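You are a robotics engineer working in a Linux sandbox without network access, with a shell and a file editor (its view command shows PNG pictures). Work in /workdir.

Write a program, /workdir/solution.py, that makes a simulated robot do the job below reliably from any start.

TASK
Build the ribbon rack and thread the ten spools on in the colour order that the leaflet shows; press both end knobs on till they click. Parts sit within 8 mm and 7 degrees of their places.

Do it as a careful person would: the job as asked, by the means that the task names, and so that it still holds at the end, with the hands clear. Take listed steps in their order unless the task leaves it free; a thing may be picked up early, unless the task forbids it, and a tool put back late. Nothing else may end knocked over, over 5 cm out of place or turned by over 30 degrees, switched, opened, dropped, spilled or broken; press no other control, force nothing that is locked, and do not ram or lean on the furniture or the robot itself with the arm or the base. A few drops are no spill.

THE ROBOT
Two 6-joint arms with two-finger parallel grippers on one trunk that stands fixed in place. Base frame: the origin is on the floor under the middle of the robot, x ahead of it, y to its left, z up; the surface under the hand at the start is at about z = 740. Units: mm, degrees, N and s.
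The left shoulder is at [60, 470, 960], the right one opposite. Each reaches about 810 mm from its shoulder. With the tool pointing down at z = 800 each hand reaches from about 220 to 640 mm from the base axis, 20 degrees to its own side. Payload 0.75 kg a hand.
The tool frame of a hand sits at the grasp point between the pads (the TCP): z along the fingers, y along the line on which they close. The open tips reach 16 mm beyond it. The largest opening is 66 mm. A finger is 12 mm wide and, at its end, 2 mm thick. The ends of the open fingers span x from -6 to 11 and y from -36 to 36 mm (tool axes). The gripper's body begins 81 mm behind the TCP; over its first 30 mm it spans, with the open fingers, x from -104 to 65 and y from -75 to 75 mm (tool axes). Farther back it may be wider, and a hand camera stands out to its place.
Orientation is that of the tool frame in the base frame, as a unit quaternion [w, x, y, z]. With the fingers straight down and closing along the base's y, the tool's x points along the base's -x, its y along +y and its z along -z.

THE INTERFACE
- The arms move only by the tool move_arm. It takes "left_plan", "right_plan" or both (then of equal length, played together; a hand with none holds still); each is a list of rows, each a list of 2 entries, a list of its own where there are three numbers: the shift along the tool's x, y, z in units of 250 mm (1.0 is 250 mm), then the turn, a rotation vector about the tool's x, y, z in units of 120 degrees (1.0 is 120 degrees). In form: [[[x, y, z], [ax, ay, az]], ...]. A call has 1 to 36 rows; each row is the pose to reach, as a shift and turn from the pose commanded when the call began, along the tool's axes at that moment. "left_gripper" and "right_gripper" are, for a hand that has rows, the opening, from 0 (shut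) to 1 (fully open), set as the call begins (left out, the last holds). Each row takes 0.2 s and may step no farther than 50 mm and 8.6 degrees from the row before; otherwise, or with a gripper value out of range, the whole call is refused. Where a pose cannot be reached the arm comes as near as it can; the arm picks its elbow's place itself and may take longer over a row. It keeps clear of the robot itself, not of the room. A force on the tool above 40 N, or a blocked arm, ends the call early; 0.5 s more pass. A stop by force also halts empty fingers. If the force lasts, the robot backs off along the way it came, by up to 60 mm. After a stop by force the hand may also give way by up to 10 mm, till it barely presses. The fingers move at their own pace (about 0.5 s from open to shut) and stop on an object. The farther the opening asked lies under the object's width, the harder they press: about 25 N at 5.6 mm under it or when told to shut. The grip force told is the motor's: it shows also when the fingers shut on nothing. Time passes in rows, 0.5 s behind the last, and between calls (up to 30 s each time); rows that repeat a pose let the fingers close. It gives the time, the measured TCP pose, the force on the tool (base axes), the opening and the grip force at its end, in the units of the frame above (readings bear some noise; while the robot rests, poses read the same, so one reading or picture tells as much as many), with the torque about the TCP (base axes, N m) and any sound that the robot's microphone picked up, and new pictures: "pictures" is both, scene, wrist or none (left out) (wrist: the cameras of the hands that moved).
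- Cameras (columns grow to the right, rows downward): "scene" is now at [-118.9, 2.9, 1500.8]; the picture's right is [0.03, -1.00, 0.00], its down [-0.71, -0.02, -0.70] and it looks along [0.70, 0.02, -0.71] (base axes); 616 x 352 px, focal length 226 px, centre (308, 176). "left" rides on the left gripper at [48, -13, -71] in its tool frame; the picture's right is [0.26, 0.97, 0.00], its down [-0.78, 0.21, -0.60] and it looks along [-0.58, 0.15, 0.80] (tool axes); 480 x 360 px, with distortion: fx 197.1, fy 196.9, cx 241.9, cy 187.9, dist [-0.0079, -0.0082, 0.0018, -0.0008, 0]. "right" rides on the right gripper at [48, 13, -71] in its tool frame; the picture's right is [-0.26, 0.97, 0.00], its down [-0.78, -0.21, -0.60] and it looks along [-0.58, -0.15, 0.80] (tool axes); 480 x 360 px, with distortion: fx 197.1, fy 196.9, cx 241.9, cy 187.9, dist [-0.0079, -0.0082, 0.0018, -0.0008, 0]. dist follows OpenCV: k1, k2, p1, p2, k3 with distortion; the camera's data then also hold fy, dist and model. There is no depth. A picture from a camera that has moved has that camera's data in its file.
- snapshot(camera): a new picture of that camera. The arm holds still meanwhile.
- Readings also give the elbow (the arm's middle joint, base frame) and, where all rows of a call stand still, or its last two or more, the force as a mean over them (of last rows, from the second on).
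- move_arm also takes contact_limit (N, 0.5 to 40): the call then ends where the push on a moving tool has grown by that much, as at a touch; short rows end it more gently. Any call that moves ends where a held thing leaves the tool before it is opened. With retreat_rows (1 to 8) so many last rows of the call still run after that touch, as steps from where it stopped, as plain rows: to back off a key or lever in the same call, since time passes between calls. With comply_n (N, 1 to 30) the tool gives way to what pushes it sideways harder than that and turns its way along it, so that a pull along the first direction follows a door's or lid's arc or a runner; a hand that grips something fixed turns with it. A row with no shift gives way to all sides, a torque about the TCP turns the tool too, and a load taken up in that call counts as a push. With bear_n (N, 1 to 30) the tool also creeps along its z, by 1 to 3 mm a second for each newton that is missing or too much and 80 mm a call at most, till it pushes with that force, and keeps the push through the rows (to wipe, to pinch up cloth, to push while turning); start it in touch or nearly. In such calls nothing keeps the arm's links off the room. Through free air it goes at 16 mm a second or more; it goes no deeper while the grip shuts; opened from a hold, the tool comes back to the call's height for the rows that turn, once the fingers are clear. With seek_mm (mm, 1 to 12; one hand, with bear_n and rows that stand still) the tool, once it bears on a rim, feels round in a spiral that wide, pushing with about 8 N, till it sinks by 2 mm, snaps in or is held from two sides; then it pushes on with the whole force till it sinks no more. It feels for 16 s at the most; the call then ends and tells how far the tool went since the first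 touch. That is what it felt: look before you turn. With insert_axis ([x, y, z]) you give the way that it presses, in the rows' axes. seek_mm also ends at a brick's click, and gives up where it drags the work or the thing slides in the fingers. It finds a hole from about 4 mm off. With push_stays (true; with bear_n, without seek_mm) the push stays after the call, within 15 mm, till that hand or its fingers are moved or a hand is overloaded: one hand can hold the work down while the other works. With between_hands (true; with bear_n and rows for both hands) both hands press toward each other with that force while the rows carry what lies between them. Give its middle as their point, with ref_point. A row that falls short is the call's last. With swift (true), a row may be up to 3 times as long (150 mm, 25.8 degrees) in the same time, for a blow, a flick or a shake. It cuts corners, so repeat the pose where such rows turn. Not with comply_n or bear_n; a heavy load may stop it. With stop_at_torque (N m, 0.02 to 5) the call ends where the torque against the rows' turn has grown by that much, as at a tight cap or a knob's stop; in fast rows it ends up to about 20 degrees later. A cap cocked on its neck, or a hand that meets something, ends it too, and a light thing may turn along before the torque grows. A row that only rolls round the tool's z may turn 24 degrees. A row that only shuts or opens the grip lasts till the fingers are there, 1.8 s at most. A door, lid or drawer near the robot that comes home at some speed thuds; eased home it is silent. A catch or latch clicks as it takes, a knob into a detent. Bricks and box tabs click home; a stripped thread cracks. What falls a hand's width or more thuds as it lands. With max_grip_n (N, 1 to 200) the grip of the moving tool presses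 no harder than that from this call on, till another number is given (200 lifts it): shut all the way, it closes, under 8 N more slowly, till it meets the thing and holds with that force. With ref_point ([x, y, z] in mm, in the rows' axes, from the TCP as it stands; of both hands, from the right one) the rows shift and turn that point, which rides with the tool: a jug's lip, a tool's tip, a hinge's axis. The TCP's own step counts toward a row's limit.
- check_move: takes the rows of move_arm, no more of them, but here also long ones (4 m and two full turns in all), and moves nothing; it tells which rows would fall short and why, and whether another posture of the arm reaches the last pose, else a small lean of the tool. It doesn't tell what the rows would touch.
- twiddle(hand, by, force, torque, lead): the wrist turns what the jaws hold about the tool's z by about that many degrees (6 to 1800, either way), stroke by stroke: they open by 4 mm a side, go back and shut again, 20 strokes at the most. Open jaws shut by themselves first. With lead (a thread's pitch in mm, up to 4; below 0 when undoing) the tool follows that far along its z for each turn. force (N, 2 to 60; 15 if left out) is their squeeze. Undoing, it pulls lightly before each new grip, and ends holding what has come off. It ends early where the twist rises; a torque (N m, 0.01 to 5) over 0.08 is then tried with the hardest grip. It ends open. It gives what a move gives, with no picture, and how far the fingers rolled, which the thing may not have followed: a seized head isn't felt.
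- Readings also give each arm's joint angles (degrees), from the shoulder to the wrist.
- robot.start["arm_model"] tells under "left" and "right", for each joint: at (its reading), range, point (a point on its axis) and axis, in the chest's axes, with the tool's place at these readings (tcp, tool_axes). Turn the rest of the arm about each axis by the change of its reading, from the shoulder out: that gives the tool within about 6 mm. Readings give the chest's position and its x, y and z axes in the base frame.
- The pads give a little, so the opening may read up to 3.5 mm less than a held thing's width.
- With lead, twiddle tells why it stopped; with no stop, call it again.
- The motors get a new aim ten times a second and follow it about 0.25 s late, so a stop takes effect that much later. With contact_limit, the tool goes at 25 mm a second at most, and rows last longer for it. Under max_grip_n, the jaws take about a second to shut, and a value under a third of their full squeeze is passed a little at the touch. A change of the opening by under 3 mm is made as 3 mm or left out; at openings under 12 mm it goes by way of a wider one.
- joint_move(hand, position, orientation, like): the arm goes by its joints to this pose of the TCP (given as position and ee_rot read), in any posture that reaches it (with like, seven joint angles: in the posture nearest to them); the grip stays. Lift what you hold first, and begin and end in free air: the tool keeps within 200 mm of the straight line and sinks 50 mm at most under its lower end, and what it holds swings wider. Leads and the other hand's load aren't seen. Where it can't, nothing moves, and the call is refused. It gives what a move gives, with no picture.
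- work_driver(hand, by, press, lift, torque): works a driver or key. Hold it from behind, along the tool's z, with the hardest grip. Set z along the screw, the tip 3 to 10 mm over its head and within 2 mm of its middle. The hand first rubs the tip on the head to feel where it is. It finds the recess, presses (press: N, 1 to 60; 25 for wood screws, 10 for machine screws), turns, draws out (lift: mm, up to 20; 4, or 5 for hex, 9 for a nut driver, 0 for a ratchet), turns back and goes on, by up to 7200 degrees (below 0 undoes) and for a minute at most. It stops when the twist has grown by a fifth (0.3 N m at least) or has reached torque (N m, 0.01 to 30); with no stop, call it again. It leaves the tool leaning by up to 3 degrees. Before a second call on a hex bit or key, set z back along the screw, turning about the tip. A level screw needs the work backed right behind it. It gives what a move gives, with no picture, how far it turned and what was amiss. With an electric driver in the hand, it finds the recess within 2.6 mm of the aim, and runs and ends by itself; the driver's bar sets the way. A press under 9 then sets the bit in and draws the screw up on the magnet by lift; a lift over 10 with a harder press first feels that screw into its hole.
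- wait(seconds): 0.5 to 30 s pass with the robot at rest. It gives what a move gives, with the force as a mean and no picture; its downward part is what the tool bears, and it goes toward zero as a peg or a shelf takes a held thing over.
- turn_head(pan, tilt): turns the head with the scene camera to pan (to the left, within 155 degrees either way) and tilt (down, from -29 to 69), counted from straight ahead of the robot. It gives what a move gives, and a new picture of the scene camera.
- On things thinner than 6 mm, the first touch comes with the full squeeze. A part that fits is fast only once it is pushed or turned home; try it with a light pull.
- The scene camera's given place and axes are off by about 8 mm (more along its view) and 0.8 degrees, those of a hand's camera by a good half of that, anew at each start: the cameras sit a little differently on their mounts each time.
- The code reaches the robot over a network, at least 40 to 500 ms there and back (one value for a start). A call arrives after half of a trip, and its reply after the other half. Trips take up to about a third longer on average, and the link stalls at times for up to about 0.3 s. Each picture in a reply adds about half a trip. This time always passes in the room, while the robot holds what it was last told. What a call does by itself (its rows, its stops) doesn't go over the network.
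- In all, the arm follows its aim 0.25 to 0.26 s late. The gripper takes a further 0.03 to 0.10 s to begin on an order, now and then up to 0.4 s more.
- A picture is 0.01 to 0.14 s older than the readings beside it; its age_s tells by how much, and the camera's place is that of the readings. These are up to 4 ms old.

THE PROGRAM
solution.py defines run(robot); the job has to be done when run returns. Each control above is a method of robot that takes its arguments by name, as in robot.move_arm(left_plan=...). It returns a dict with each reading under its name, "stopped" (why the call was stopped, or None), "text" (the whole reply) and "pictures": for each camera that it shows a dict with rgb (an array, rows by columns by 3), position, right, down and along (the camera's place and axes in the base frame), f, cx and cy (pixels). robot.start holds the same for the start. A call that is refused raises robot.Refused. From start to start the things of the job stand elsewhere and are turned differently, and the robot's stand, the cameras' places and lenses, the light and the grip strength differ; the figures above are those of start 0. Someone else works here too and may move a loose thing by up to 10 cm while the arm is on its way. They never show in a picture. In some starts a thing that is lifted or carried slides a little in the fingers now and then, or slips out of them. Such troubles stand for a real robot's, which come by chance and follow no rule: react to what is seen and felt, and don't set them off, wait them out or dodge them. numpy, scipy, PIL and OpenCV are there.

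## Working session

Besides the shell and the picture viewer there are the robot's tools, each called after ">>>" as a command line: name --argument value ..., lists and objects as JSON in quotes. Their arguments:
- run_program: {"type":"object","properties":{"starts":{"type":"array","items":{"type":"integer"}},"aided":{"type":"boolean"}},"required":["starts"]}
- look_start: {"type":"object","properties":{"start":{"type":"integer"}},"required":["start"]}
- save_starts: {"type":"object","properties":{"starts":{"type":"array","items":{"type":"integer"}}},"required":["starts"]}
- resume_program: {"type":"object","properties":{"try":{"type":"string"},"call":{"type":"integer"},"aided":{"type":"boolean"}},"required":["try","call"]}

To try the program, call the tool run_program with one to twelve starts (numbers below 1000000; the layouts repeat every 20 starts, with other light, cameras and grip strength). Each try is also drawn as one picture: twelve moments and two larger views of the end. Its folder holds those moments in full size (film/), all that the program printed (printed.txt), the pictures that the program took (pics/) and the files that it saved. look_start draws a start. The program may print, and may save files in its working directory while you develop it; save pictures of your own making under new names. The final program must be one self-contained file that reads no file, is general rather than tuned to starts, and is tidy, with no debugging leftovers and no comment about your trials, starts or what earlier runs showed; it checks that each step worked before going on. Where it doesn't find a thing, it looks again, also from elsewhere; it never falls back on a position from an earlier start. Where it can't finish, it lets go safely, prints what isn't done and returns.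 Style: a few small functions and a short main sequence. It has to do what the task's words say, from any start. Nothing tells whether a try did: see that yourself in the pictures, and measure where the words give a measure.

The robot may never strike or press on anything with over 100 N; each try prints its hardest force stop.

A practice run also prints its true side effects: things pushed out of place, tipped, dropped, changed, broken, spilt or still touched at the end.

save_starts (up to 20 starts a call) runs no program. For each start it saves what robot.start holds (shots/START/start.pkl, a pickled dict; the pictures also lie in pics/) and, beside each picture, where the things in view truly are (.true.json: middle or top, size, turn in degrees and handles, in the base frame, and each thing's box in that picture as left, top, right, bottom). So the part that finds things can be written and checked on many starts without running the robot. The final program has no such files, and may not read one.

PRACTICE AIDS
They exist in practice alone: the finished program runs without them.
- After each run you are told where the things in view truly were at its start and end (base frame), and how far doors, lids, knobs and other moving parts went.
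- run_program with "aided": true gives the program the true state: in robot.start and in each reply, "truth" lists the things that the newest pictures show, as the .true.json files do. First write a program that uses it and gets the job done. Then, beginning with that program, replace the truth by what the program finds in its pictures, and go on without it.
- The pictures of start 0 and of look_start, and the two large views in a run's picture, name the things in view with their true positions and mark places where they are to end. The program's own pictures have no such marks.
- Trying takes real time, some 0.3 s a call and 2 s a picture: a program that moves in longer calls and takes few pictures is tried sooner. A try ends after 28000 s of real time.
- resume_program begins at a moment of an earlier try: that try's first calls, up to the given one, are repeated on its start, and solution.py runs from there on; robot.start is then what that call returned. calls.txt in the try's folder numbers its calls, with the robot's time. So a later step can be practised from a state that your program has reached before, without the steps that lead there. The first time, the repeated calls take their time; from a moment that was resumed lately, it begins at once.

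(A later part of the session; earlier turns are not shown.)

```bash
cd /workdir && cat src/d_arm.py src/e_parts.py
```

```text
# ---------------------------------------------------------------- the arms

UPPER_ARM, FOREARM, WRIST = np.array([59.55, 0, 299.95]), 300, 199.75
JOINT_AXES = np.array([Z, Y, Y, X, Y, X])
LINKS = [np.eye(4), np.eye(4), pose(UPPER_ARM, -90 * Y), np.eye(4), pose(FOREARM * X), np.eye(4)]
TOOL = pose(WRIST * X, 90 * Y)
LOWEST, HIGHEST = np.array([(-100, -50, 22, -168, 12, -168), (100, 68.5, 150, 168, 115, 168)])
LEVERS = np.array([9, 9, 6, 2.5, 3.5, 1.5])  # about how many mm a degree of each joint counts for
STIFFNESS = np.array([1.35, 4.5, 5, 1.1, 1.2, 1.2])  # N m a degree
FOREARM_SHAPES = [box("hand", (-50, 345), around(0, 45), around(0, 45), None)]
OPEN = 66


class Failure(Exception):
    """A step did not work out."""


def chain(angles):
    """The frames of the six joints and of the tool, seen from the shoulder."""
    frames, T = [], np.eye(4)
    for link, axis, turn in zip(LINKS, JOINT_AXES, np.moveaxis(angles, -1, 0)):
        T = T @ link @ turned(axis, turn)
        frames.append(T)
    return frames + [T @ TOOL]


def joint_angles(T):
    """The inverse of chain, elbow up and wrist bent forward. Too far a pose gets a straight elbow."""
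    T = T @ inv(TOOL)
    x, y, z = np.moveaxis(T[..., :3, 3], -1, 0)
    upper, offset = norm(UPPER_ARM), np.arctan2(*UPPER_ARM[::2])
    span = np.minimum(norm(T[..., :3, 3], axis=-1), upper + FOREARM - 1e-6)
    rise = np.arccos(np.clip((upper ** 2 + span ** 2 - FOREARM ** 2) / (2 * upper * span), -1, 1))
    bend = np.arccos(np.clip((span ** 2 - upper ** 2 - FOREARM ** 2) / (2 * upper * FOREARM), -1, 1))
    arm = np.degrees([np.arctan2(y, x), np.arctan2(np.hypot(x, y), z) - rise - offset, bend + offset])
    W = inv(turned(Z, arm[0]) @ turned(Y, arm[1] + arm[2] - 90)) @ T
    wrist = [np.arctan2(W[..., 1, 0], -W[..., 2, 0]), np.arccos(np.clip(W[..., 0, 0], -1, 1)),
             np.arctan2(W[..., 0, 1], W[..., 0, 2])]
    return np.moveaxis(np.concatenate([arm, np.degrees(wrist)]), 0, -1)


def strain(angles):
    """0 for an easy posture, growing toward the joints' limits and infinite beyond them."""
    room = np.minimum(angles - LOWEST, HIGHEST - angles)
    return np.where(room.min(-1) < 0, np.inf, (np.maximum(1 - room / (10, 10, 27, 30, 22, 24), 0) ** 2).sum(-1))


def between(A, B, count):
    """Poses on the straight way from A to B, without A."""
    return A @ stepped(np.linspace(0, 1, count + 1)[1:, None] * gap(B, A))


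def friction(angles, direction):
    """How far each joint's command is expected to lie ahead of the joint, while it moves one way."""
    load = norm(chain(angles)[4][..., :2, 3], axis=-1, keepdims=True) / 400 - 1
    return ((0, -.95, -.4, 0, 0, 0) + load * (0, -.75, -.4, 0, 0, 0)
            + direction * ((.3, .65, .4, .15, .15, .22) + load * (.1, .75, .3, 0, 0, 0)))


class Joints(Frame):
    """The tool where the joints place it. The filter corrects the joints' zeros."""

    def __init__(self, name, parent):
        super().__init__(name, parent)
        self.angles, self.zeros = np.zeros((2, 6))

    def twists(self):
        frames = self.parent.pose @ self.frames
        return np.transpose([twists(T)[:, 3:] @ axis for T, axis in zip(frames, JOINT_AXES)])

    def correct(self, step):
        self.zeros = self.zeros + step
        self.frames = np.array(chain(self.angles + self.zeros))
        self.local = self.frames[-1]


class Arm:
    """One arm: its frames in the belief, and moves that make up for the friction of its joints."""
    PLAY = spread(.7, .25)

    def __init__(self, robot, side, belief):
        self.robot, self.side, self.belief = robot, side, belief
        model, chest = robot.start["arm_model"][side], np.array(robot.start["chest position"])
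        self.origin = pose(chest + model["point"][1])
        self.shoulder = belief.add(Frame(side + " shoulder", None, self.origin), spread(4, .3))
        self.joints = belief.add(Joints(side + " joints", self.shoulder), (1, 1, 1, 2.5, 3, 4))
        self.tool = belief.add(Frame(side + " hand", self.joints), self.PLAY)
        mount = inv(self.read_pose(robot.start)) @ camera_pose(robot.start["pictures"][side])
        self.camera = belief.add(Frame(side + " camera", self.tool, mount), spread(2, .45))
        self.camera.cast = self.held = self.dropped = self.other = None
        self.learned, self.direction, self.snaps = np.zeros((3, 6)), np.zeros(6, int), 0
        self.read(robot.start)
        self.command = self.aim = self.angles

    @property
    def angles(self):
        return self.joints.angles

    def read_pose(self, reply):
        turn = Rotation.from_quat(np.roll(reply[self.side + "_ee_rot"], -1)).as_rotvec(degrees=True)
        return pose(reply[self.side + "_position"], turn)

    def read(self, reply):
        angles = joint_angles(inv(self.origin) @ self.read_pose(reply))
        keep = np.exp(-norm((angles - self.angles) * LEVERS) / 300 - .005)
        self.tool.correct((keep - 1) * gap(self.tool.local, np.eye(4)))
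        self.belief.loosen(self.tool, self.PLAY * np.sqrt(1 - keep ** 2), keep)
        self.joints.angles = angles
        self.joints.correct(0)
        self.opening, self.force = reply[self.side + "_opening"], np.array(reply[self.side + "_contact_force"])
        self.tool.shapes, self.shot = hand_shapes(round(self.opening)), reply["pictures"].get(self.side)

    def call(self, control, **arguments):
        try:
            reply = getattr(self.robot, control)(**arguments)
        except self.robot.Refused as refusal:
            raise Failure(f"the robot refused a move: {refusal}") from None
        for arm in (self, self.other):
            arm.read(reply)
            arm.snaps += any(sound in str(reply.get("heard")) for sound in ("snap", "click"))
        return reply

    def holds(self, width):
        return width - 5 < self.opening < width + 1.6

    def angles_for(self, T):
        """The joint readings at which the tool truly stands at T."""
        return joint_angles(inv(self.shoulder.pose) @ T @ inv(self.tool.local)) - self.joints.zeros

    def pose_at(self, angles):
        return self.shoulder.pose @ chain(angles + self.joints.zeros)[-1] @ self.tool.local

    def forearm(self):
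        return Frame("forearm", self.shoulder, self.joints.frames[3], FOREARM_SHAPES)

    def synchronise(self):
        """Commands the present posture outright, so that the commanded pose is known."""
        T = self.origin @ chain(self.angles)[-1]
        self.command = self.aim = self.angles
        self.call("joint_move", hand=self.side, position=T[:3, 3].tolist(),
                  orientation=np.roll(Rotation.from_matrix(T[:3, :3]).as_quat(), 1).tolist())

    def commands(self, path):
        """The path with each joint's friction added, by the way in which that joint is moving."""
        lag, last, commands = self.command - self.angles, self.angles, []
        self.moved = np.zeros(6, bool)
        for angles in path:
            moving = abs(angles - last) * LEVERS > .45
            self.direction = np.where(moving, np.sign(angles - last), self.direction).astype(int)
            self.moved |= moving
            ahead = friction(angles, self.direction) + self.learned[self.direction, range(6)]
            lag, last = np.where(self.moved, ahead, lag), np.where(moving, angles, last)
            commands.append(last + lag)
        return commands

    def rows(self, commands):
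        """Joint commands as rows of a plan, which count from the present command."""
        steps = [gap(T, chain(self.command)[-1]) for T in chain(np.array(commands))[-1]]
        return {self.side + "_plan": [[(step[:3] / 250).tolist(), (step[3:] / 120).tolist()] for step in steps]}

    def done(self, reply, command):
        """Whether a call went to its end. If not, the robot now holds the measured posture."""
        complete = not reply["stopped"] and "out of reach" not in reply["text"]
        self.command = command if complete else self.angles
        return complete

    def send(self, commands, opening=None, look=False):
        """Plays joint commands, with more rows between them where the steps are long."""
        rows = [self.command]
        for command in commands:
            step = gap(chain(command)[-1], chain(rows[-1])[-1])
            rows += list(np.linspace(rows[-1], command, int(max(norm(step[:3]) / 46, norm(step[3:]) / 8)) + 2)[1:])
        options = {} if opening is None else {self.side + "_gripper": float(np.clip(opening / OPEN, 0, 1))}
        for first in range(1, len(rows), 36):
            some = rows[first:first + 36]
            if look and first + 36 >= len(rows):
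                options["pictures"] = "wrist"
            reply = self.call("move_arm", **self.rows(some), **options)
            complete = self.done(reply, some[-1])
            if self.held and (self.opening < self.width / 2 or "left the tool" in str(reply["stopped"])):
                self.dropped, self.held = self.held, None
                raise Failure(f"the {self.dropped.name} slipped out of the fingers")
            if not complete:
                return False
        return True

    def follow(self, path, free=True, **options):
        """Goes along postures. In free air, it learns the friction from where it ends."""
        self.aim = path[-1]
        arrived = self.send(self.commands(path), **options)
        if arrived and free:
            surprise = np.clip(self.aim - self.angles, -.7, .7) * self.moved
            self.learned[self.direction, range(6)] += (.4, .4, .4, .25, .25, .25) * surprise
        return arrived

    def settle(self, tolerance=1., point=np.zeros(3)):
        """Corrects what the last move left over, until a point of the tool's frame is where it should be."""
        for _ in range(3):
            miss = gap(chain(self.angles)[-1] @ pose(point), chain(self.aim)[-1] @ pose(point))
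            if max(norm(miss[:3]), 1.2 * norm(miss[3:])) < tolerance or not self.follow([self.aim]):
                break

    def leaning(self, force, point, angles, moving=False):
        """Commands that raise the tool's push at a world point to a force, in a given posture.
        Unless the joints are to be moving, their friction helps them to hold still."""
        moves = self.joints.twists()
        lean = np.degrees(force @ (moves[:3] + np.cross(moves[3:].T, point).T)) / 1000 / STIFFNESS
        goal = angles + lean + friction(angles, moving * np.tanh(lean / .3)) + self.learned[1:].mean(0)
        self.direction[:], self.aim = 0, angles
        return np.linspace(self.command, goal, 5)[[1, 2, 3, 4, 4, 4]]

    def press(self, force, point):
        return self.send(self.leaning(force, point, self.angles, moving=True))

    def relax(self):
        """Takes all push off the joints."""
        return self.send(self.leaning(0 * X, 0 * X, self.angles)[:4])

    def line(self, T, pace=25):
        """The postures of a straight move to T, at `pace` mm a row."""
        step = gap(T, self.tool.pose)
        return self.angles_for(between(self.tool.pose, T, int(max(norm(step[:3]), 4 * norm(step[3:])) / pace) + 1))

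    def glide(self, postures, pace=40):
        """The postures of a move by the joints through some postures, eased at both ends."""
        corners = np.array([self.angles, *postures])
        way = np.r_[0, np.cumsum(norm(np.diff(corners, axis=0) * np.maximum(LEVERS, 4.5), axis=1) + 1e-6)]
        share = np.linspace(0, 1, int(1.3 * way[-1] / pace) + 2)[1:]
        along = way[-1] * (share - .1 * np.sin(2 * np.pi * share))
        return np.transpose([np.interp(along, way, joint) for joint in corners.T])


def together(commands):
    """Plays joint commands of both arms in one call."""
    first, second = commands
    reply = first.call("move_arm", **first.rows(commands[first]), **second.rows(commands[second]))
    for arm in commands:
        arm.done(reply, commands[arm][-1])


# ---------------------------------------------------------------- parts and their grips

DOWN = turned(Y, 180)
HALF_TURNS = pose(turn=180 * np.array([0 * X, Z, X, Y]))
ROLLS = turned(Y, np.arange(0, 360, 15))
TIP = FINGER[0][0]


class Part(Frame):
    """A body with its ways to look the same, to lie on a flat top and to be gripped.
    A part whose place is not known has no shapes. `threaded` lists the spools on a rod."""

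    def __init__(self, name, parent, local, shapes, symmetries=(), rests=(0 * X,), grips=()):
        super().__init__(name, parent, local, shapes)
        self.corners = np.vstack([shape.corners for shape in shapes])
        size = np.ptp(self.corners, axis=0)
        self.skin = skin(shapes, np.sqrt(size @ np.roll(size, 1) / 130))
        self.model, self.symmetries, self.rests, self.threaded = shapes, np.array(symmetries), rests, []
        self.grips, self.widths, self.costs = (np.array([grip[k] for grip in grips]) for k in range(3))

    def correct(self, step):
        """A round part is never turned about its own axis, since no picture can tell that turn."""
        super().correct(step * (1, 1, 1, 1, len(self.symmetries) < len(ROLLS), 1))

    def middle(self):
        return placed(self.pose, self.skin[0]).mean(0)


def grip(place, heading, pitch, depth):
    """A tool pose from above, turned by `heading`, pitched about the line on which the fingers close,
    with the tips `depth` beyond a place."""
    return pose(place, heading * Z) @ DOWN @ turned(Y, pitch) @ pose((depth - TIP) * Z)


def drum_grips(y, width, headings, depths, lean=75):
    return [(grip(y * Y, heading, pitch, depth), width, (pitch / lean) ** 2 + (max(depths) - depth) / 10)
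            for heading in headings for pitch in range(-lean, lean + 1, 15) for depth in depths]


def make_upright(kit):
    grips = [(grip((0, 0, 72), 0, pitch, 14), 42, (pitch / 40) ** 2) for pitch in range(-50, 51, 10)]
    return Part("upright", kit, pose(UPRIGHT_HOME), upright_shapes(), HALF_TURNS[:2], grips=grips)


def make_tie(kit):
    faces = [(grip((x, 0, z), 0, pitch, 0), 7.6, (pitch / 70) ** 2 + abs(x) / 50 + (z + 4) / 30)
             for x in (-28, -12, -6, 0, 6, 12, 28) for z in (-4, 5) for pitch in range(-60, 61, 10)]
    edges = [(turned(X, 90) @ grip(x * X, 0, pitch, 2), 32, 2 + (pitch / 40) ** 2)
             for x in (-30, 0, 30) for pitch in range(-45, 46, 15)]
    return Part("tie bar", kit, pose(TIE_HOME), tie_shapes(), HALF_TURNS, [0 * X, 90 * X], faces + edges)


def make_rod(kit, home):
    grips = drum_grips(-42, 11, (-90,), (7, 11), 30)  # from here the hand's camera sees both ends
    return Part("rod", kit, pose(home), rod_shapes(), ROLLS, [2.2 * X], grips)


def make_knob(kit, home):
    sides = drum_grips(0, 24, (90, -90), (2, 5.5)) + drum_grips(-3, 24, (90, -90), (2, 5.5))
    ends = [(grip(0 * X, heading, 0, depth), 2 * KNOB_HALF, .5 - depth / 20) for heading in (0, 180) for depth in (3, 7)]
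    return Part("knob", kit, pose(home), knob_shapes(), ROLLS, [0 * X, 90 * X, -90 * X], sides + ends)


def make_spool(kit, colour):
    symmetries = np.concatenate([ROLLS, HALF_TURNS[1] @ ROLLS])
    faces = [(grip(10 * Z, 0, 0, 4), SPOOL_WIDTH, 1)]
    return Part(colour + " spool", kit, pose((*SPOOL_HOMES[colour], 23.4)), spool_shapes(colour), symmetries,
                [0 * X, 90 * X], drum_grips(0, 47, (90,), (3, 7, 13)) + faces)


@functools.cache
def hand_points(opening):
    """Points all over the hand, closer together on the fingers."""
    shapes = hand_shapes(opening)
    pitches = [24] * 4 + [6, 14] * 2
    return np.vstack([points for shape, pitch in zip(shapes, pitches)
                      for points in (shape.corners, skin([shape], pitch)[0])])


def clearance(bodies, poses, points, far=25):
    """For each pose: how near points that ride on it come to the bodies, up to `far`."""
    world = placed(poses, points).reshape(-1, 3)
    nearest = np.full(len(poses), float(far))
    for body in bodies:
        T = body.pose
        corners = placed(T, np.vstack([shape.corners for shape in body.shapes]))
        near = np.flatnonzero(world[:, 2] < corners[:, 2].max() + far)
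        near = near[(abs(world[near, :2] - (corners.max(0) + corners.min(0))[:2] / 2)
                     < np.ptp(corners, axis=0)[:2] / 2 + far).all(1)]
        local = (world[near] - T[:3, 3]) @ T[:3, :3]
        for shape in body.shapes:
            close = ((local > shape.corners.min(0) - far) & (local < shape.corners.max(0) + far)).all(1)
            np.minimum.at(nearest, near[close] // len(points), shape.distance(local[close]))
    return nearest


def crowding(room):
    """The cost of passing something at this distance."""
    return np.where(room < .3, np.inf, 3 * np.maximum(1 - room / 9, 0) ** 2 + .3 * (1 - room / 25))
```

```bash
cd /workdir && cat src/f_bench.py src/g_handling.py
```

```text
# ---------------------------------------------------------------- the bench

FLAT = spread((1, 1, .02), (.02, .02, .4))  # the doubt about a thing that may have slid a little
SLIP = spread((4, .15, 4), (.3, 4, .3))  # the same about a thing that slid between the fingers
HOVER = 70
PARKED = np.array([0, -15, 105, 0, 85, 0.])
OVERVIEW = [(-100, -270, 0), (60, -250, 0), (-130, -60, 0), (-100, 150, 0), (60, 120, 0)]


def back(mm):
    return pose(-mm * Z)


def best(cost):
    if not np.isfinite(cost).any():
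        raise Failure("no hand reaches there")
    return np.unravel_index(cost.argmin(), cost.shape) if cost.ndim > 1 else cost.argmin()


class Bench:
    """The robot, the kit and what is known about them."""

    def __init__(self, robot):
        self.robot, self.belief, self.pictures, self.pushed = robot, Belief(), [], False
        self.head = self.belief.add(Frame("head camera", None), spread(0, 0))
        self.arms = [Arm(robot, side, self.belief) for side in ("left", "right")]
        self.left, self.right = self.arms
        self.left.other, self.right.other = self.right, self.left
        self.kit = Part("kit", None, pose((0, 0, TABLE_HEIGHT + MAT_THICKNESS)), kit_shapes() + base_shapes())
        self.belief.add(self.kit, spread(0, 0)).shapes = kit_shapes()
        self.base = Part("base", self.kit, np.eye(4), base_shapes())
        self.room = Frame("room", self.kit, shapes=room_shapes())
        self.upright, self.tie = make_upright(self.kit), make_tie(self.kit)
        self.rods = [make_rod(self.kit, home) for home in ROD_HOMES]
        self.knobs = [make_knob(self.kit, home) for home in KNOB_HOMES]
        self.spools = {colour: make_spool(self.kit, colour) for colour in SPOOL_HOMES}
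        self.parts = [self.base, self.upright, self.tie, *self.rods, *self.knobs, *self.spools.values()]
        for part in self.parts:
            self.belief.add(part, spread(1, (1, .01, 1)))
        self.belief.loosen(self.base, FLAT, keep=0)
        self.upright.shapes = self.tie.shapes = ()

    def at(self, *place):
        """A point of the kit's frame in the world."""
        return (self.kit.pose @ (*place, 1))[:3]

    # Seeing

    def jumps(self, camera):
        """The parts that may have moved at a stroke: each with how far and along which axes,
        and with the share of its edges under which that is to be suspected."""
        held = [(arm.held, SLIP, arm.tool.pose, .72) for arm in self.arms
                if arm.held and not (arm.held in self.rods and camera is arm.camera)]
        return held + [(self.base, 4 * FLAT, self.base.pose @ pose(-60 * Y), .72 if self.pushed else .35)]

    def observe(self, shot, camera):
        """Updates the belief from a picture. Where a part fits it badly, a jump of that part is tried."""
        picture, parts = Picture(shot, camera), [part for part in self.parts if part.shapes]
        fit = Fit(self.belief, picture).run(self.kit, parts)
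        if fit.searched:
            fits = [fit] + [Fit(self.belief, picture).run(self.kit, parts) for _ in range(3)]
            fit = max(fits, key=lambda fit: fit.tally(self.kit)[1])
        for part, doubt, axes, suspect in self.jumps(camera):
            due, found = fit.tally(part)
            if due >= 12 and found < suspect * due:
                before = self.belief.cov.copy()
                self.belief.loosen(part, doubt, axes=axes)
                trial = Fit(self.belief, picture).run(self.kit, parts)
                now_due, now_found = trial.tally(part)
                if now_found > max(found + 4, max(found / due + .15, .55) * now_due):
                    fit = trial
                else:
                    self.belief.cov = before
        fit.apply()
        self.pushed &= self.base not in fit.present
        if self.kit in fit.present:
            picture.balance(self.belief.bodies())
            camera.cast = picture.cast
            from_kit = inv(self.kit.pose)
            picture.camera = Frame(camera.name, self.kit, from_kit @ picture.pose)
            picture.hands = [Frame("hand", self.kit, from_kit @ arm.tool.pose, arm.tool.shapes) for arm in self.arms]
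            self.pictures = self.pictures[-4:] + [picture]
        return fit

    def look(self, arm):
        if not arm.shot:
            arm.send([arm.command], look=True)
        shot, arm.shot = arm.shot, None
        if arm.held:
            self.belief.loosen(arm.held, SLIP / 12, axes=arm.tool.pose)
        return self.observe(shot, arm.camera)

    def find_kit(self):
        """Finds the mat with its base in a picture of the head's camera."""
        shot = self.robot.turn_head(pan=0, tilt=55)["pictures"]["scene"]
        self.belief.put(self.head, camera_pose(shot), spread((7, 7, 12), .8))
        evidence = Evidence(Picture(shot, self.head), self.kit, [arm.tool for arm in self.arms])
        grid = np.array(list(itertools.product(range(350, 750, 20), range(-200, 500, 20), [self.kit.pose[2, 3]])))
        poses = np.concatenate([pose(grid, yaw * Z) for yaw in (-12, 0, 12)])
        self.belief.put(self.kit, poses[evidence.colour(poses)[0].argmax()], spread((10, 10, 2), (.2, .2, 5)))
        return self.observe(shot, self.head)

    def view(self, arm, target, distance, unlike, room=20, subject=None):
        """Takes a picture of a point from about this far, along a line unlike some others, which it adds to them."""
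        sight = unit(arm.camera.local[:3, :3] @ (0, -.25, 1))
        turns = np.array(list(itertools.product(range(0, 360, 20), range(-60, 51, 10), range(-40, 41, 20), (1, 1.35, 1.8))))
        poses = turned(Z, turns[:, 0]) @ turned(Y, 180 + turns[:, 1]) @ turned(X, turns[:, 2])
        poses = pose(target) @ poses @ pose(-arm.camera.local[:3, 3] - distance * turns[:, 3:] * sight)
        lines, angles = poses[:, :3, :3] @ sight, arm.angles_for(poses)
        cost = (angle(lines, -Z) / 45) ** 2 + 2 * np.log(turns[:, 3]) + norm(angles - arm.angles, axis=1) / 250
        cost += sum(2 * np.exp(-(angle(lines, line) / 30) ** 2) for line in unlike)
        cost += 2 * (render(self.obstacles(arm, [subject]), target, -lines)[0] < distance)
        few = np.argsort(cost + strain(angles))[:500]
        k = few[best(cost[few] + self.cost(arm, poses[few], OPEN, margin=room))]
        unlike.append(lines[k])
        self.travel(arm, angles[k], opening=None if arm.held else OPEN, look=True)
        return self.look(arm)

    def nearer(self, point):
        """The arm that is better placed to look at a point."""
        return min(self.arms, key=lambda arm: norm(arm.origin[:3, 3] - point) + 150 * bool(arm.held))

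    def scan(self, spots):
        """Takes pictures of some points from well above whatever may stand there."""
        lines = []
        for spot in spots:
            arm = self.nearer(spot)
            self.park(arm.other)
            self.view(arm, spot, 300, lines, room=90)

    def sees(self, part, arm):
        """Whether a part shows where it is believed to be, in one of two close views."""
        lines = []
        return any(part in self.view(arm, part.middle(), 170, lines, subject=part).present for _ in range(2))

    def locate(self, part, middle, radius):
        """The likeliest pose of a part that lies near a point, and what the latest pictures say for it."""
        others = [body for body in [self.kit] + self.parts if body.shapes and not body.rides_on(part)]
        evidences = [Evidence(picture, part, others + picture.hands) for picture in self.pictures]
        places = np.c_[middle[:2] + RANDOM.uniform(-radius, radius, (120 * radius, 2)), np.zeros(120 * radius)]
        kit = placed(inv(self.kit.pose), places)
        places[:, 2] = self.at(0, 0, 0)[2] - MAT_THICKNESS * ~within(kit, MAT)
        places[:, 2] += BASE_TOP * (self.base in others) * within(placed(inv(self.base.pose), places), BASE)
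        poses = []
        for rest in part.rests:
            lift = -placed(pose(turn=rest), part.corners)[:, 2].min()
            poses.append(pose(places + lift * Z, np.outer(RANDOM.uniform(0, 360, len(places)), Z)) @ pose(turn=rest))
        poses = np.concatenate(poses)
        for count, every, jitter in ((4000, 23, 4), (600, 7, 2.5), (150, 3, 1.5), (150, 1, 1), (150, 1, .5)):
            poses = poses[np.argsort(-merit(evidences, poses, every))[:count]]
            steps = RANDOM.normal(size=(3, count, 6)) * spread(jitter, (jitter / 5, jitter / 5, jitter))
            shaken = pose(poses[:, :3, 3] + steps[..., :3], steps[..., 3:]) @ pose(-poses[:, :3, 3]) @ poses
            poses = np.concatenate([poses, *shaken])
        merits = merit(evidences, poses)
        return poses[merits.argmax()], merits.max()

    def lose(self, part):
        """Notes that a part is no longer where it was."""
        self.belief.attach(part, self.kit)
        part.shapes, self.pictures = (), []
        for rod in self.rods:
            rod.threaded = [spool for spool in rod.threaded if spool is not part]

    def find(self, part):
        """Looks for a lost part around where it was, then all over the mat."""
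        middle = np.r_[part.middle()[:2], self.at(0, 0, 10)[2]]
        everywhere = [self.at(*spot) for spot in OVERVIEW]
        for spots, radius in (([] if self.pictures else [middle] * 2, 170), ([middle] * 3, 170), (everywhere, 450)):
            self.scan(spots)
            T, score = self.locate(part, middle, radius)
            if score > .2:
                part.shapes = part.model
                self.belief.put(part, T, spread(3, 3))
                self.park(self.nearer(part.middle()).other)
                if self.sees(part, self.nearer(part.middle())):
                    return
                part.shapes = ()
        self.belief.put(part, pose(middle), spread(3, 3))
        raise Failure(f"the {part.name} is nowhere to be seen")

    def confirm(self, part):
        """Makes sure that a part is where it is believed to be. Tells whether the last move's picture was enough."""
        arm = next((arm for arm in self.arms if arm.shot), self.nearer(part.middle()))
        if part in self.look(arm).present:
            return True
        if not self.sees(part, arm):
            self.lose(part)
            raise Failure(f"the {part.name} is not where it should be")
        return False

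    def touched(self):
        """Allows for the rack having been pushed a little."""
        self.pushed = True
        self.belief.loosen(self.base, FLAT, axes=self.base.pose @ pose(-60 * Y))
        self.belief.loosen(self.kit, FLAT / 4)
        if self.upright.parent is self.base:
            self.belief.loosen(self.upright, spread(0, (.3, 0, 0)))

    # Moving

    def obstacles(self, arm, ignore=()):
        bodies = [body for body in self.belief.bodies() if body not in (arm.tool, arm.held, *ignore)]
        return [self.room] + bodies + [arm.other.forearm()] * (arm.other.tool in bodies)

    def cost(self, arm, poses, opening=None, ignore=(), margin=0):
        """How bad each tool pose is for the joints and for the hand's room; infinite where it can't be."""
        cost = strain(arm.angles_for(poses))
        good = np.isfinite(cost)
        points = hand_points(round(arm.opening if opening is None else opening))
        cost[good] += crowding(clearance(self.obstacles(arm, ignore), poses[good], points, 25 + margin) - margin)
        return cost

    def travel(self, arm, goal, **options):
        """Moves to a posture by the joints, over whatever is in the way."""
        points = hand_points(round(max(arm.opening, options.get("opening") or 0)))
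        if arm.held:
            points = np.vstack([points, placed(arm.held.local, arm.held.skin[0])])
        start, up = arm.angles, np.array([0, -1, 0, 0, 0, 0])
        routes = [[start + first * up, goal + last * up, goal]
                  for first, last in itertools.product((0, 6, 14, 28), repeat=2)]
        routes += [[np.r_[start[0], PARKED[1:3], start[3:]], np.r_[goal[0], PARKED[1:3], goal[3:]], goal + 10 * up, goal]]
        costs = []
        for route in routes:
            path = arm.glide(route, 20)
            room = clearance(self.obstacles(arm), arm.pose_at(path), points)
            wanted, needed = (np.minimum(room[0] + rate * norm((path - start) * LEVERS, axis=1),
                                         room[-1] + rate * norm((path - goal) * LEVERS, axis=1)) for rate in (.3, .07))
            costs.append(len(path) + 8 * np.maximum(np.minimum(wanted, 20) - room, 0).max()
                         + 1e4 * (room < np.minimum(needed - 1, 4)).any())
            if costs[-1] == len(path) and len(costs) == 1:
                break
        if min(costs) > 1e4:
            raise Failure("no free way")
        if not arm.follow(arm.glide(routes[np.argmin(costs)]), **options):
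            raise Failure("the arm was stopped on its way")

    def back_off(self, arm):
        """Takes a hand out of a tight place by the freest of a few straight moves."""
        ways = [back(HOVER), inv(arm.tool.pose) @ pose(HOVER * Z) @ arm.tool.pose]
        paths = [between(arm.tool.pose, arm.tool.pose @ way, 7) for way in ways]
        rooms = [clearance(self.obstacles(arm), path, hand_points(round(arm.opening))).sum()
                 - 100 * np.isinf(strain(arm.angles_for(path))).sum() for path in paths]
        if min(rooms) < 7 * 25:
            arm.follow(arm.angles_for(paths[np.argmax(rooms)]), free=False)

    def park(self, arm):
        if abs(arm.angles - PARKED).max() > 3:
            self.travel(arm, PARKED)

    def slide(self, arm, T, pace=15, **options):
        """Moves the tool straight to a pose through free air."""
        if not arm.follow(arm.line(T, pace), **options):
            raise Failure("the arm was stopped on its way")


# ---------------------------------------------------------------- picking and handing over

HANDOVER = 4  # what a handover costs beside a poor posture or a tight fit
SPARE = 16  # how much wider than a part the fingers are before they shut on it


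def leaning_cost(tools):
    return (angle(tools[..., :3, 2], -Z) / 70) ** 4


def grip_costs(bench, arm, part, poses, spare, ignore):
    """The cost of each grip (columns) in each of a part's symmetric stances (rows), over some poses
    of the part. At the last of these the hand also has to come or go."""
    tools = [T @ part.symmetries[:, None] @ part.grips for T in poses]
    cost = leaning_cost(tools[-1])
    for T, weight in [(T, 1 / len(tools)) for T in tools] + [(tools[-1] @ back(mm), .3) for mm in (HOVER / 2, HOVER)]:
        cost[cost > 8] = np.inf
        for width in np.unique(part.widths):
            good = np.isfinite(cost) & (part.widths == width)
            cost[good] += weight * bench.cost(arm, T[good], min(width + spare, OPEN), ignore)
    return cost


def placing_costs(bench, arm, part, goals):
    """What each grip costs for bringing a part to some poses."""
    cost = grip_costs(bench, arm, part, goals, 10, [part, arm.other.tool]).min(0) if goals else np.inf
    return part.costs + np.minimum(cost, 3 * HANDOVER)


def second_grips(part, hold, width, costs):
    """The cost of each stance and grip while another hand has the part by `hold`."""
    cost = np.tile(np.where(costs < costs.min() + 3, costs, np.inf), (len(part.symmetries), 1))
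    holds = part.symmetries[:, None] @ part.grips
    cost[angle(holds[..., :3, 2], hold[:3, 2]) < 60] = np.inf
    first = [Frame("hand", None, hold, hand_shapes(round(opening))) for opening in (width, width + 10)]
    for mm, own in itertools.product((0, 20), np.unique(part.widths)):
        good = np.isfinite(cost) & (part.widths == own)
        for opening, hand in ((min(own + SPARE, OPEN), first[0]), (own, first[1])):
            cost[good] += crowding(clearance([hand], holds[good] @ back(mm), hand_points(round(opening))) - 4) / 2
    return cost


def choose(bench, part, goals):
    """The hand, its pose on the part and the part's width there that best suit picking and placing."""
    placing = {arm: placing_costs(bench, arm, part, goals) for arm in bench.arms}
    options = []
    for arm in bench.arms:
        take = grip_costs(bench, arm, part, [pose(40 * Z) @ part.pose, part.pose], SPARE, [arm.other.tool])
        options += [(take[:, k].min() + placing[arm][k], take[:, k].min() + part.costs[k], arm,
                     part.symmetries[take[:, k].argmin()] @ part.grips[k], part.widths[k]) for k in range(len(part.grips))]
    totals, takes = np.transpose([option[:2] for option in options])
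    for k in np.argsort(takes)[:16]:
        arm, hold, width = options[k][2:]
        if takes[k] + HANDOVER + placing[arm.other].min() < totals.min():
            totals[k] = min(totals[k], takes[k] + HANDOVER + second_grips(part, hold, width, placing[arm.other]).min())
    return options[best(totals)][2:]


def grasp(bench, arm, part, hold, width):
    """Shuts the fingers on a part, coming from the place above its grip."""
    bench.slide(arm, part.pose @ hold @ back(22), opening=width + SPARE, look=True)
    bench.look(arm)
    bench.slide(arm, part.pose @ hold @ back(4), 10)
    arm.settle(2)
    bench.slide(arm, part.pose @ hold, 5)
    arm.settle(1.3)
    arm.send([arm.command] * 3, opening=0)
    if not arm.holds(width):
        arm.send([arm.command] * 3, opening=width + SPARE)
        bench.belief.loosen(part, spread(3, 5))
        raise Failure(f"the fingers missed the {part.name}")
    bench.belief.attach(part, arm.tool)
    bench.belief.loosen(part, spread((.7, 1, .7), (.8, .7, .8)), axes=arm.tool.pose)
    arm.held, arm.width = part, width


def let_go(bench, arm):
    """Opens the fingers and draws the hand back."""
    arm.held = None
    arm.send([arm.command] * 2, opening=arm.width + 14)
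    bench.slide(arm, arm.tool.pose @ back(HOVER), look=True)


def witness(bench, arm):
    """Lets the other hand look at the held part from the side, where a slip shows best."""
    bench.belief.loosen(arm.held, SLIP, axes=arm.tool.pose)
    edgewise = (arm.tool.pose @ ROLLS[::2])[:, :3, 0]
    bench.view(arm.other, arm.held.middle(), 210, list(edgewise), 35, arm.held)
    bench.park(arm.other)


def watch(bench, arm):
    """Looks at the held part. A hand's own camera hardly tells the tilt of a rod, so a doubtful one is witnessed."""
    due, found = bench.look(arm).tally(arm.held)
    if arm.held in bench.rods and found <= .55 * due:
        witness(bench, arm)


def pick(bench, part, goals):
    arm, hold, width = choose(bench, part, goals)
    bench.park(arm.other)
    hover = hold @ back(HOVER)
    bench.travel(arm, arm.angles_for(part.pose @ hover), opening=OPEN, look=True)
    if not bench.confirm(part):
        bench.travel(arm, arm.angles_for(part.pose @ hover))
    grasp(bench, arm, part, hold, width)
    bench.slide(arm, pose(45 * Z) @ arm.tool.pose, 10, look=True)
    watch(bench, arm)
    return arm


def meeting(bench, giver, holds, costs):
    """The pose of the held part at which the other hand best takes it, and which of some holds it uses."""
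    taker, part = giver.other, giver.held
    places = np.array(list(itertools.product((300, 370, 440), (-60, 0, 60), (900, 950))))
    poses = pose(np.resize(places, (5400, 3)), Rotation.random(5400, random_state=0).as_rotvec(degrees=True))
    tools = {giver: poses @ inv(part.local) + 0 * holds[:, None], taker: poses @ holds[:, None]}
    stations = [(arm, T @ back(mm)) for arm, T in tools.items() for mm in (0, HOVER)]
    cost = costs[:, None] + sum(strain(arm.angles_for(T)) + leaning_cost(T) / 8 for arm, T in stations) / 2
    few = np.unravel_index(np.argsort(cost, axis=None)[:200], cost.shape)
    k = best(cost[few] + sum(bench.cost(arm, T[few], OPEN, [part, arm.other.tool], 10) for arm, T in stations))
    return poses[few[1][k]], few[0][k]


def hand_over(bench, giver, goals):
    """Passes the held part to the other hand, by the grip that is best for bringing it to some poses."""
    taker, part = giver.other, giver.held
    placing = placing_costs(bench, taker, part, goals)
    if goals and placing.min() >= 3 * HANDOVER:  # only the giver can place it, so it has to come back
        first = placing_costs(bench, giver, part, goals)
        placing = part.costs / 3 + [second_grips(part, *grip, first).min() for grip in zip(part.grips, part.widths)]
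    cost = second_grips(part, inv(part.local), giver.width, placing)
    stances, grips = np.unravel_index(np.argsort(cost, axis=None)[:12], cost.shape)
    holds = part.symmetries[stances] @ part.grips[grips]
    T, k = meeting(bench, giver, holds, cost[stances, grips])
    bench.park(taker)
    bench.travel(giver, giver.angles_for(tool_for(giver, T)), look=True)
    bench.look(giver)
    bench.travel(taker, taker.angles_for(part.pose @ holds[k] @ back(HOVER)), opening=OPEN, look=True)
    bench.look(taker)
    grasp(bench, taker, part, holds[k], part.widths[grips[k]])
    let_go(bench, giver)
    bench.belief.loosen(part, SLIP / 3, axes=taker.tool.pose)
    bench.park(giver)
    bench.look(taker)
    return taker


def tool_for(arm, T):
    """Where the tool has to be for its part to be at T."""
    return T @ inv(arm.held.local)


def stance_costs(bench, arm, goals):
    """What it costs to bring the held part to some poses, in each of its symmetric stances."""
    tools = [tool_for(arm, T @ arm.held.symmetries) for T in goals]
    cost = sum(bench.cost(arm, T, arm.width + 7, [arm.other.tool]) for T in tools) / len(tools)
    return cost + .3 * bench.cost(arm, tools[-1] @ back(HOVER), arm.width + 10, [arm.other.tool]) + leaning_cost(tools[-1])


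def bring(bench, part, goals):
    """Brings a part to the first of some poses, in a hand that can take it on through the others."""
    arm = next((arm for arm in bench.arms if arm.held is part), None) or pick(bench, part, goals)
    cost = stance_costs(bench, arm, goals)
    for _ in range(2):
        if cost.min() > HANDOVER and cost.min() > HANDOVER + placing_costs(bench, arm.other, part, goals).min():
            arm = hand_over(bench, arm, goals)
            cost = stance_costs(bench, arm, goals)
    bench.park(arm.other)
    bench.travel(arm, arm.angles_for(tool_for(arm, goals[0] @ part.symmetries[best(cost)])), look=True)
    watch(bench, arm)
    return arm


def put_down(bench, arm):
    """Lays the held part on a free spot of the mat."""
    part = arm.held
    stances = np.concatenate([pose(turn=rest) @ part.symmetries for rest in part.rests])
    stances = stances[np.argsort(leaning_cost(tool_for(arm, stances)))[:4]]
    corners = placed(stances, part.corners)
    stances = pose(-np.c_[corners.mean(1)[:, :2], corners[..., 2].min(1)]) @ stances
    count = 1000
    drops = RANDOM.choice((3, 8, 14), count)
    spots = np.transpose([RANDOM.uniform(low + 30, high - 30, count) for low, high in MAT] + [drops])
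    poses = bench.kit.pose @ pose(spots, np.outer(RANDOM.uniform(0, 360, count), Z)) @ np.resize(stances, (count, 4, 4))
    tools = tool_for(arm, poses)
    obstacles = bench.obstacles(arm, [bench.kit])[1:] + [Frame("rails", bench.kit, shapes=bench.kit.shapes[1:])]
    cost = drops / 3 + leaning_cost(tools) + bench.cost(arm, tools, arm.width + 14)
    cost += 2 * crowding(clearance(obstacles, pose(np.outer(2 - drops, Z)) @ poses, part.skin[0]))
    T = tools[best(cost)]
    bench.travel(arm, arm.angles_for(pose(40 * Z) @ T))
    bench.slide(arm, pose(-2 * Z) @ T, 8)
    bench.belief.attach(part, bench.kit)
    bench.belief.loosen(part, spread(3, 4))
    let_go(bench, arm)
```

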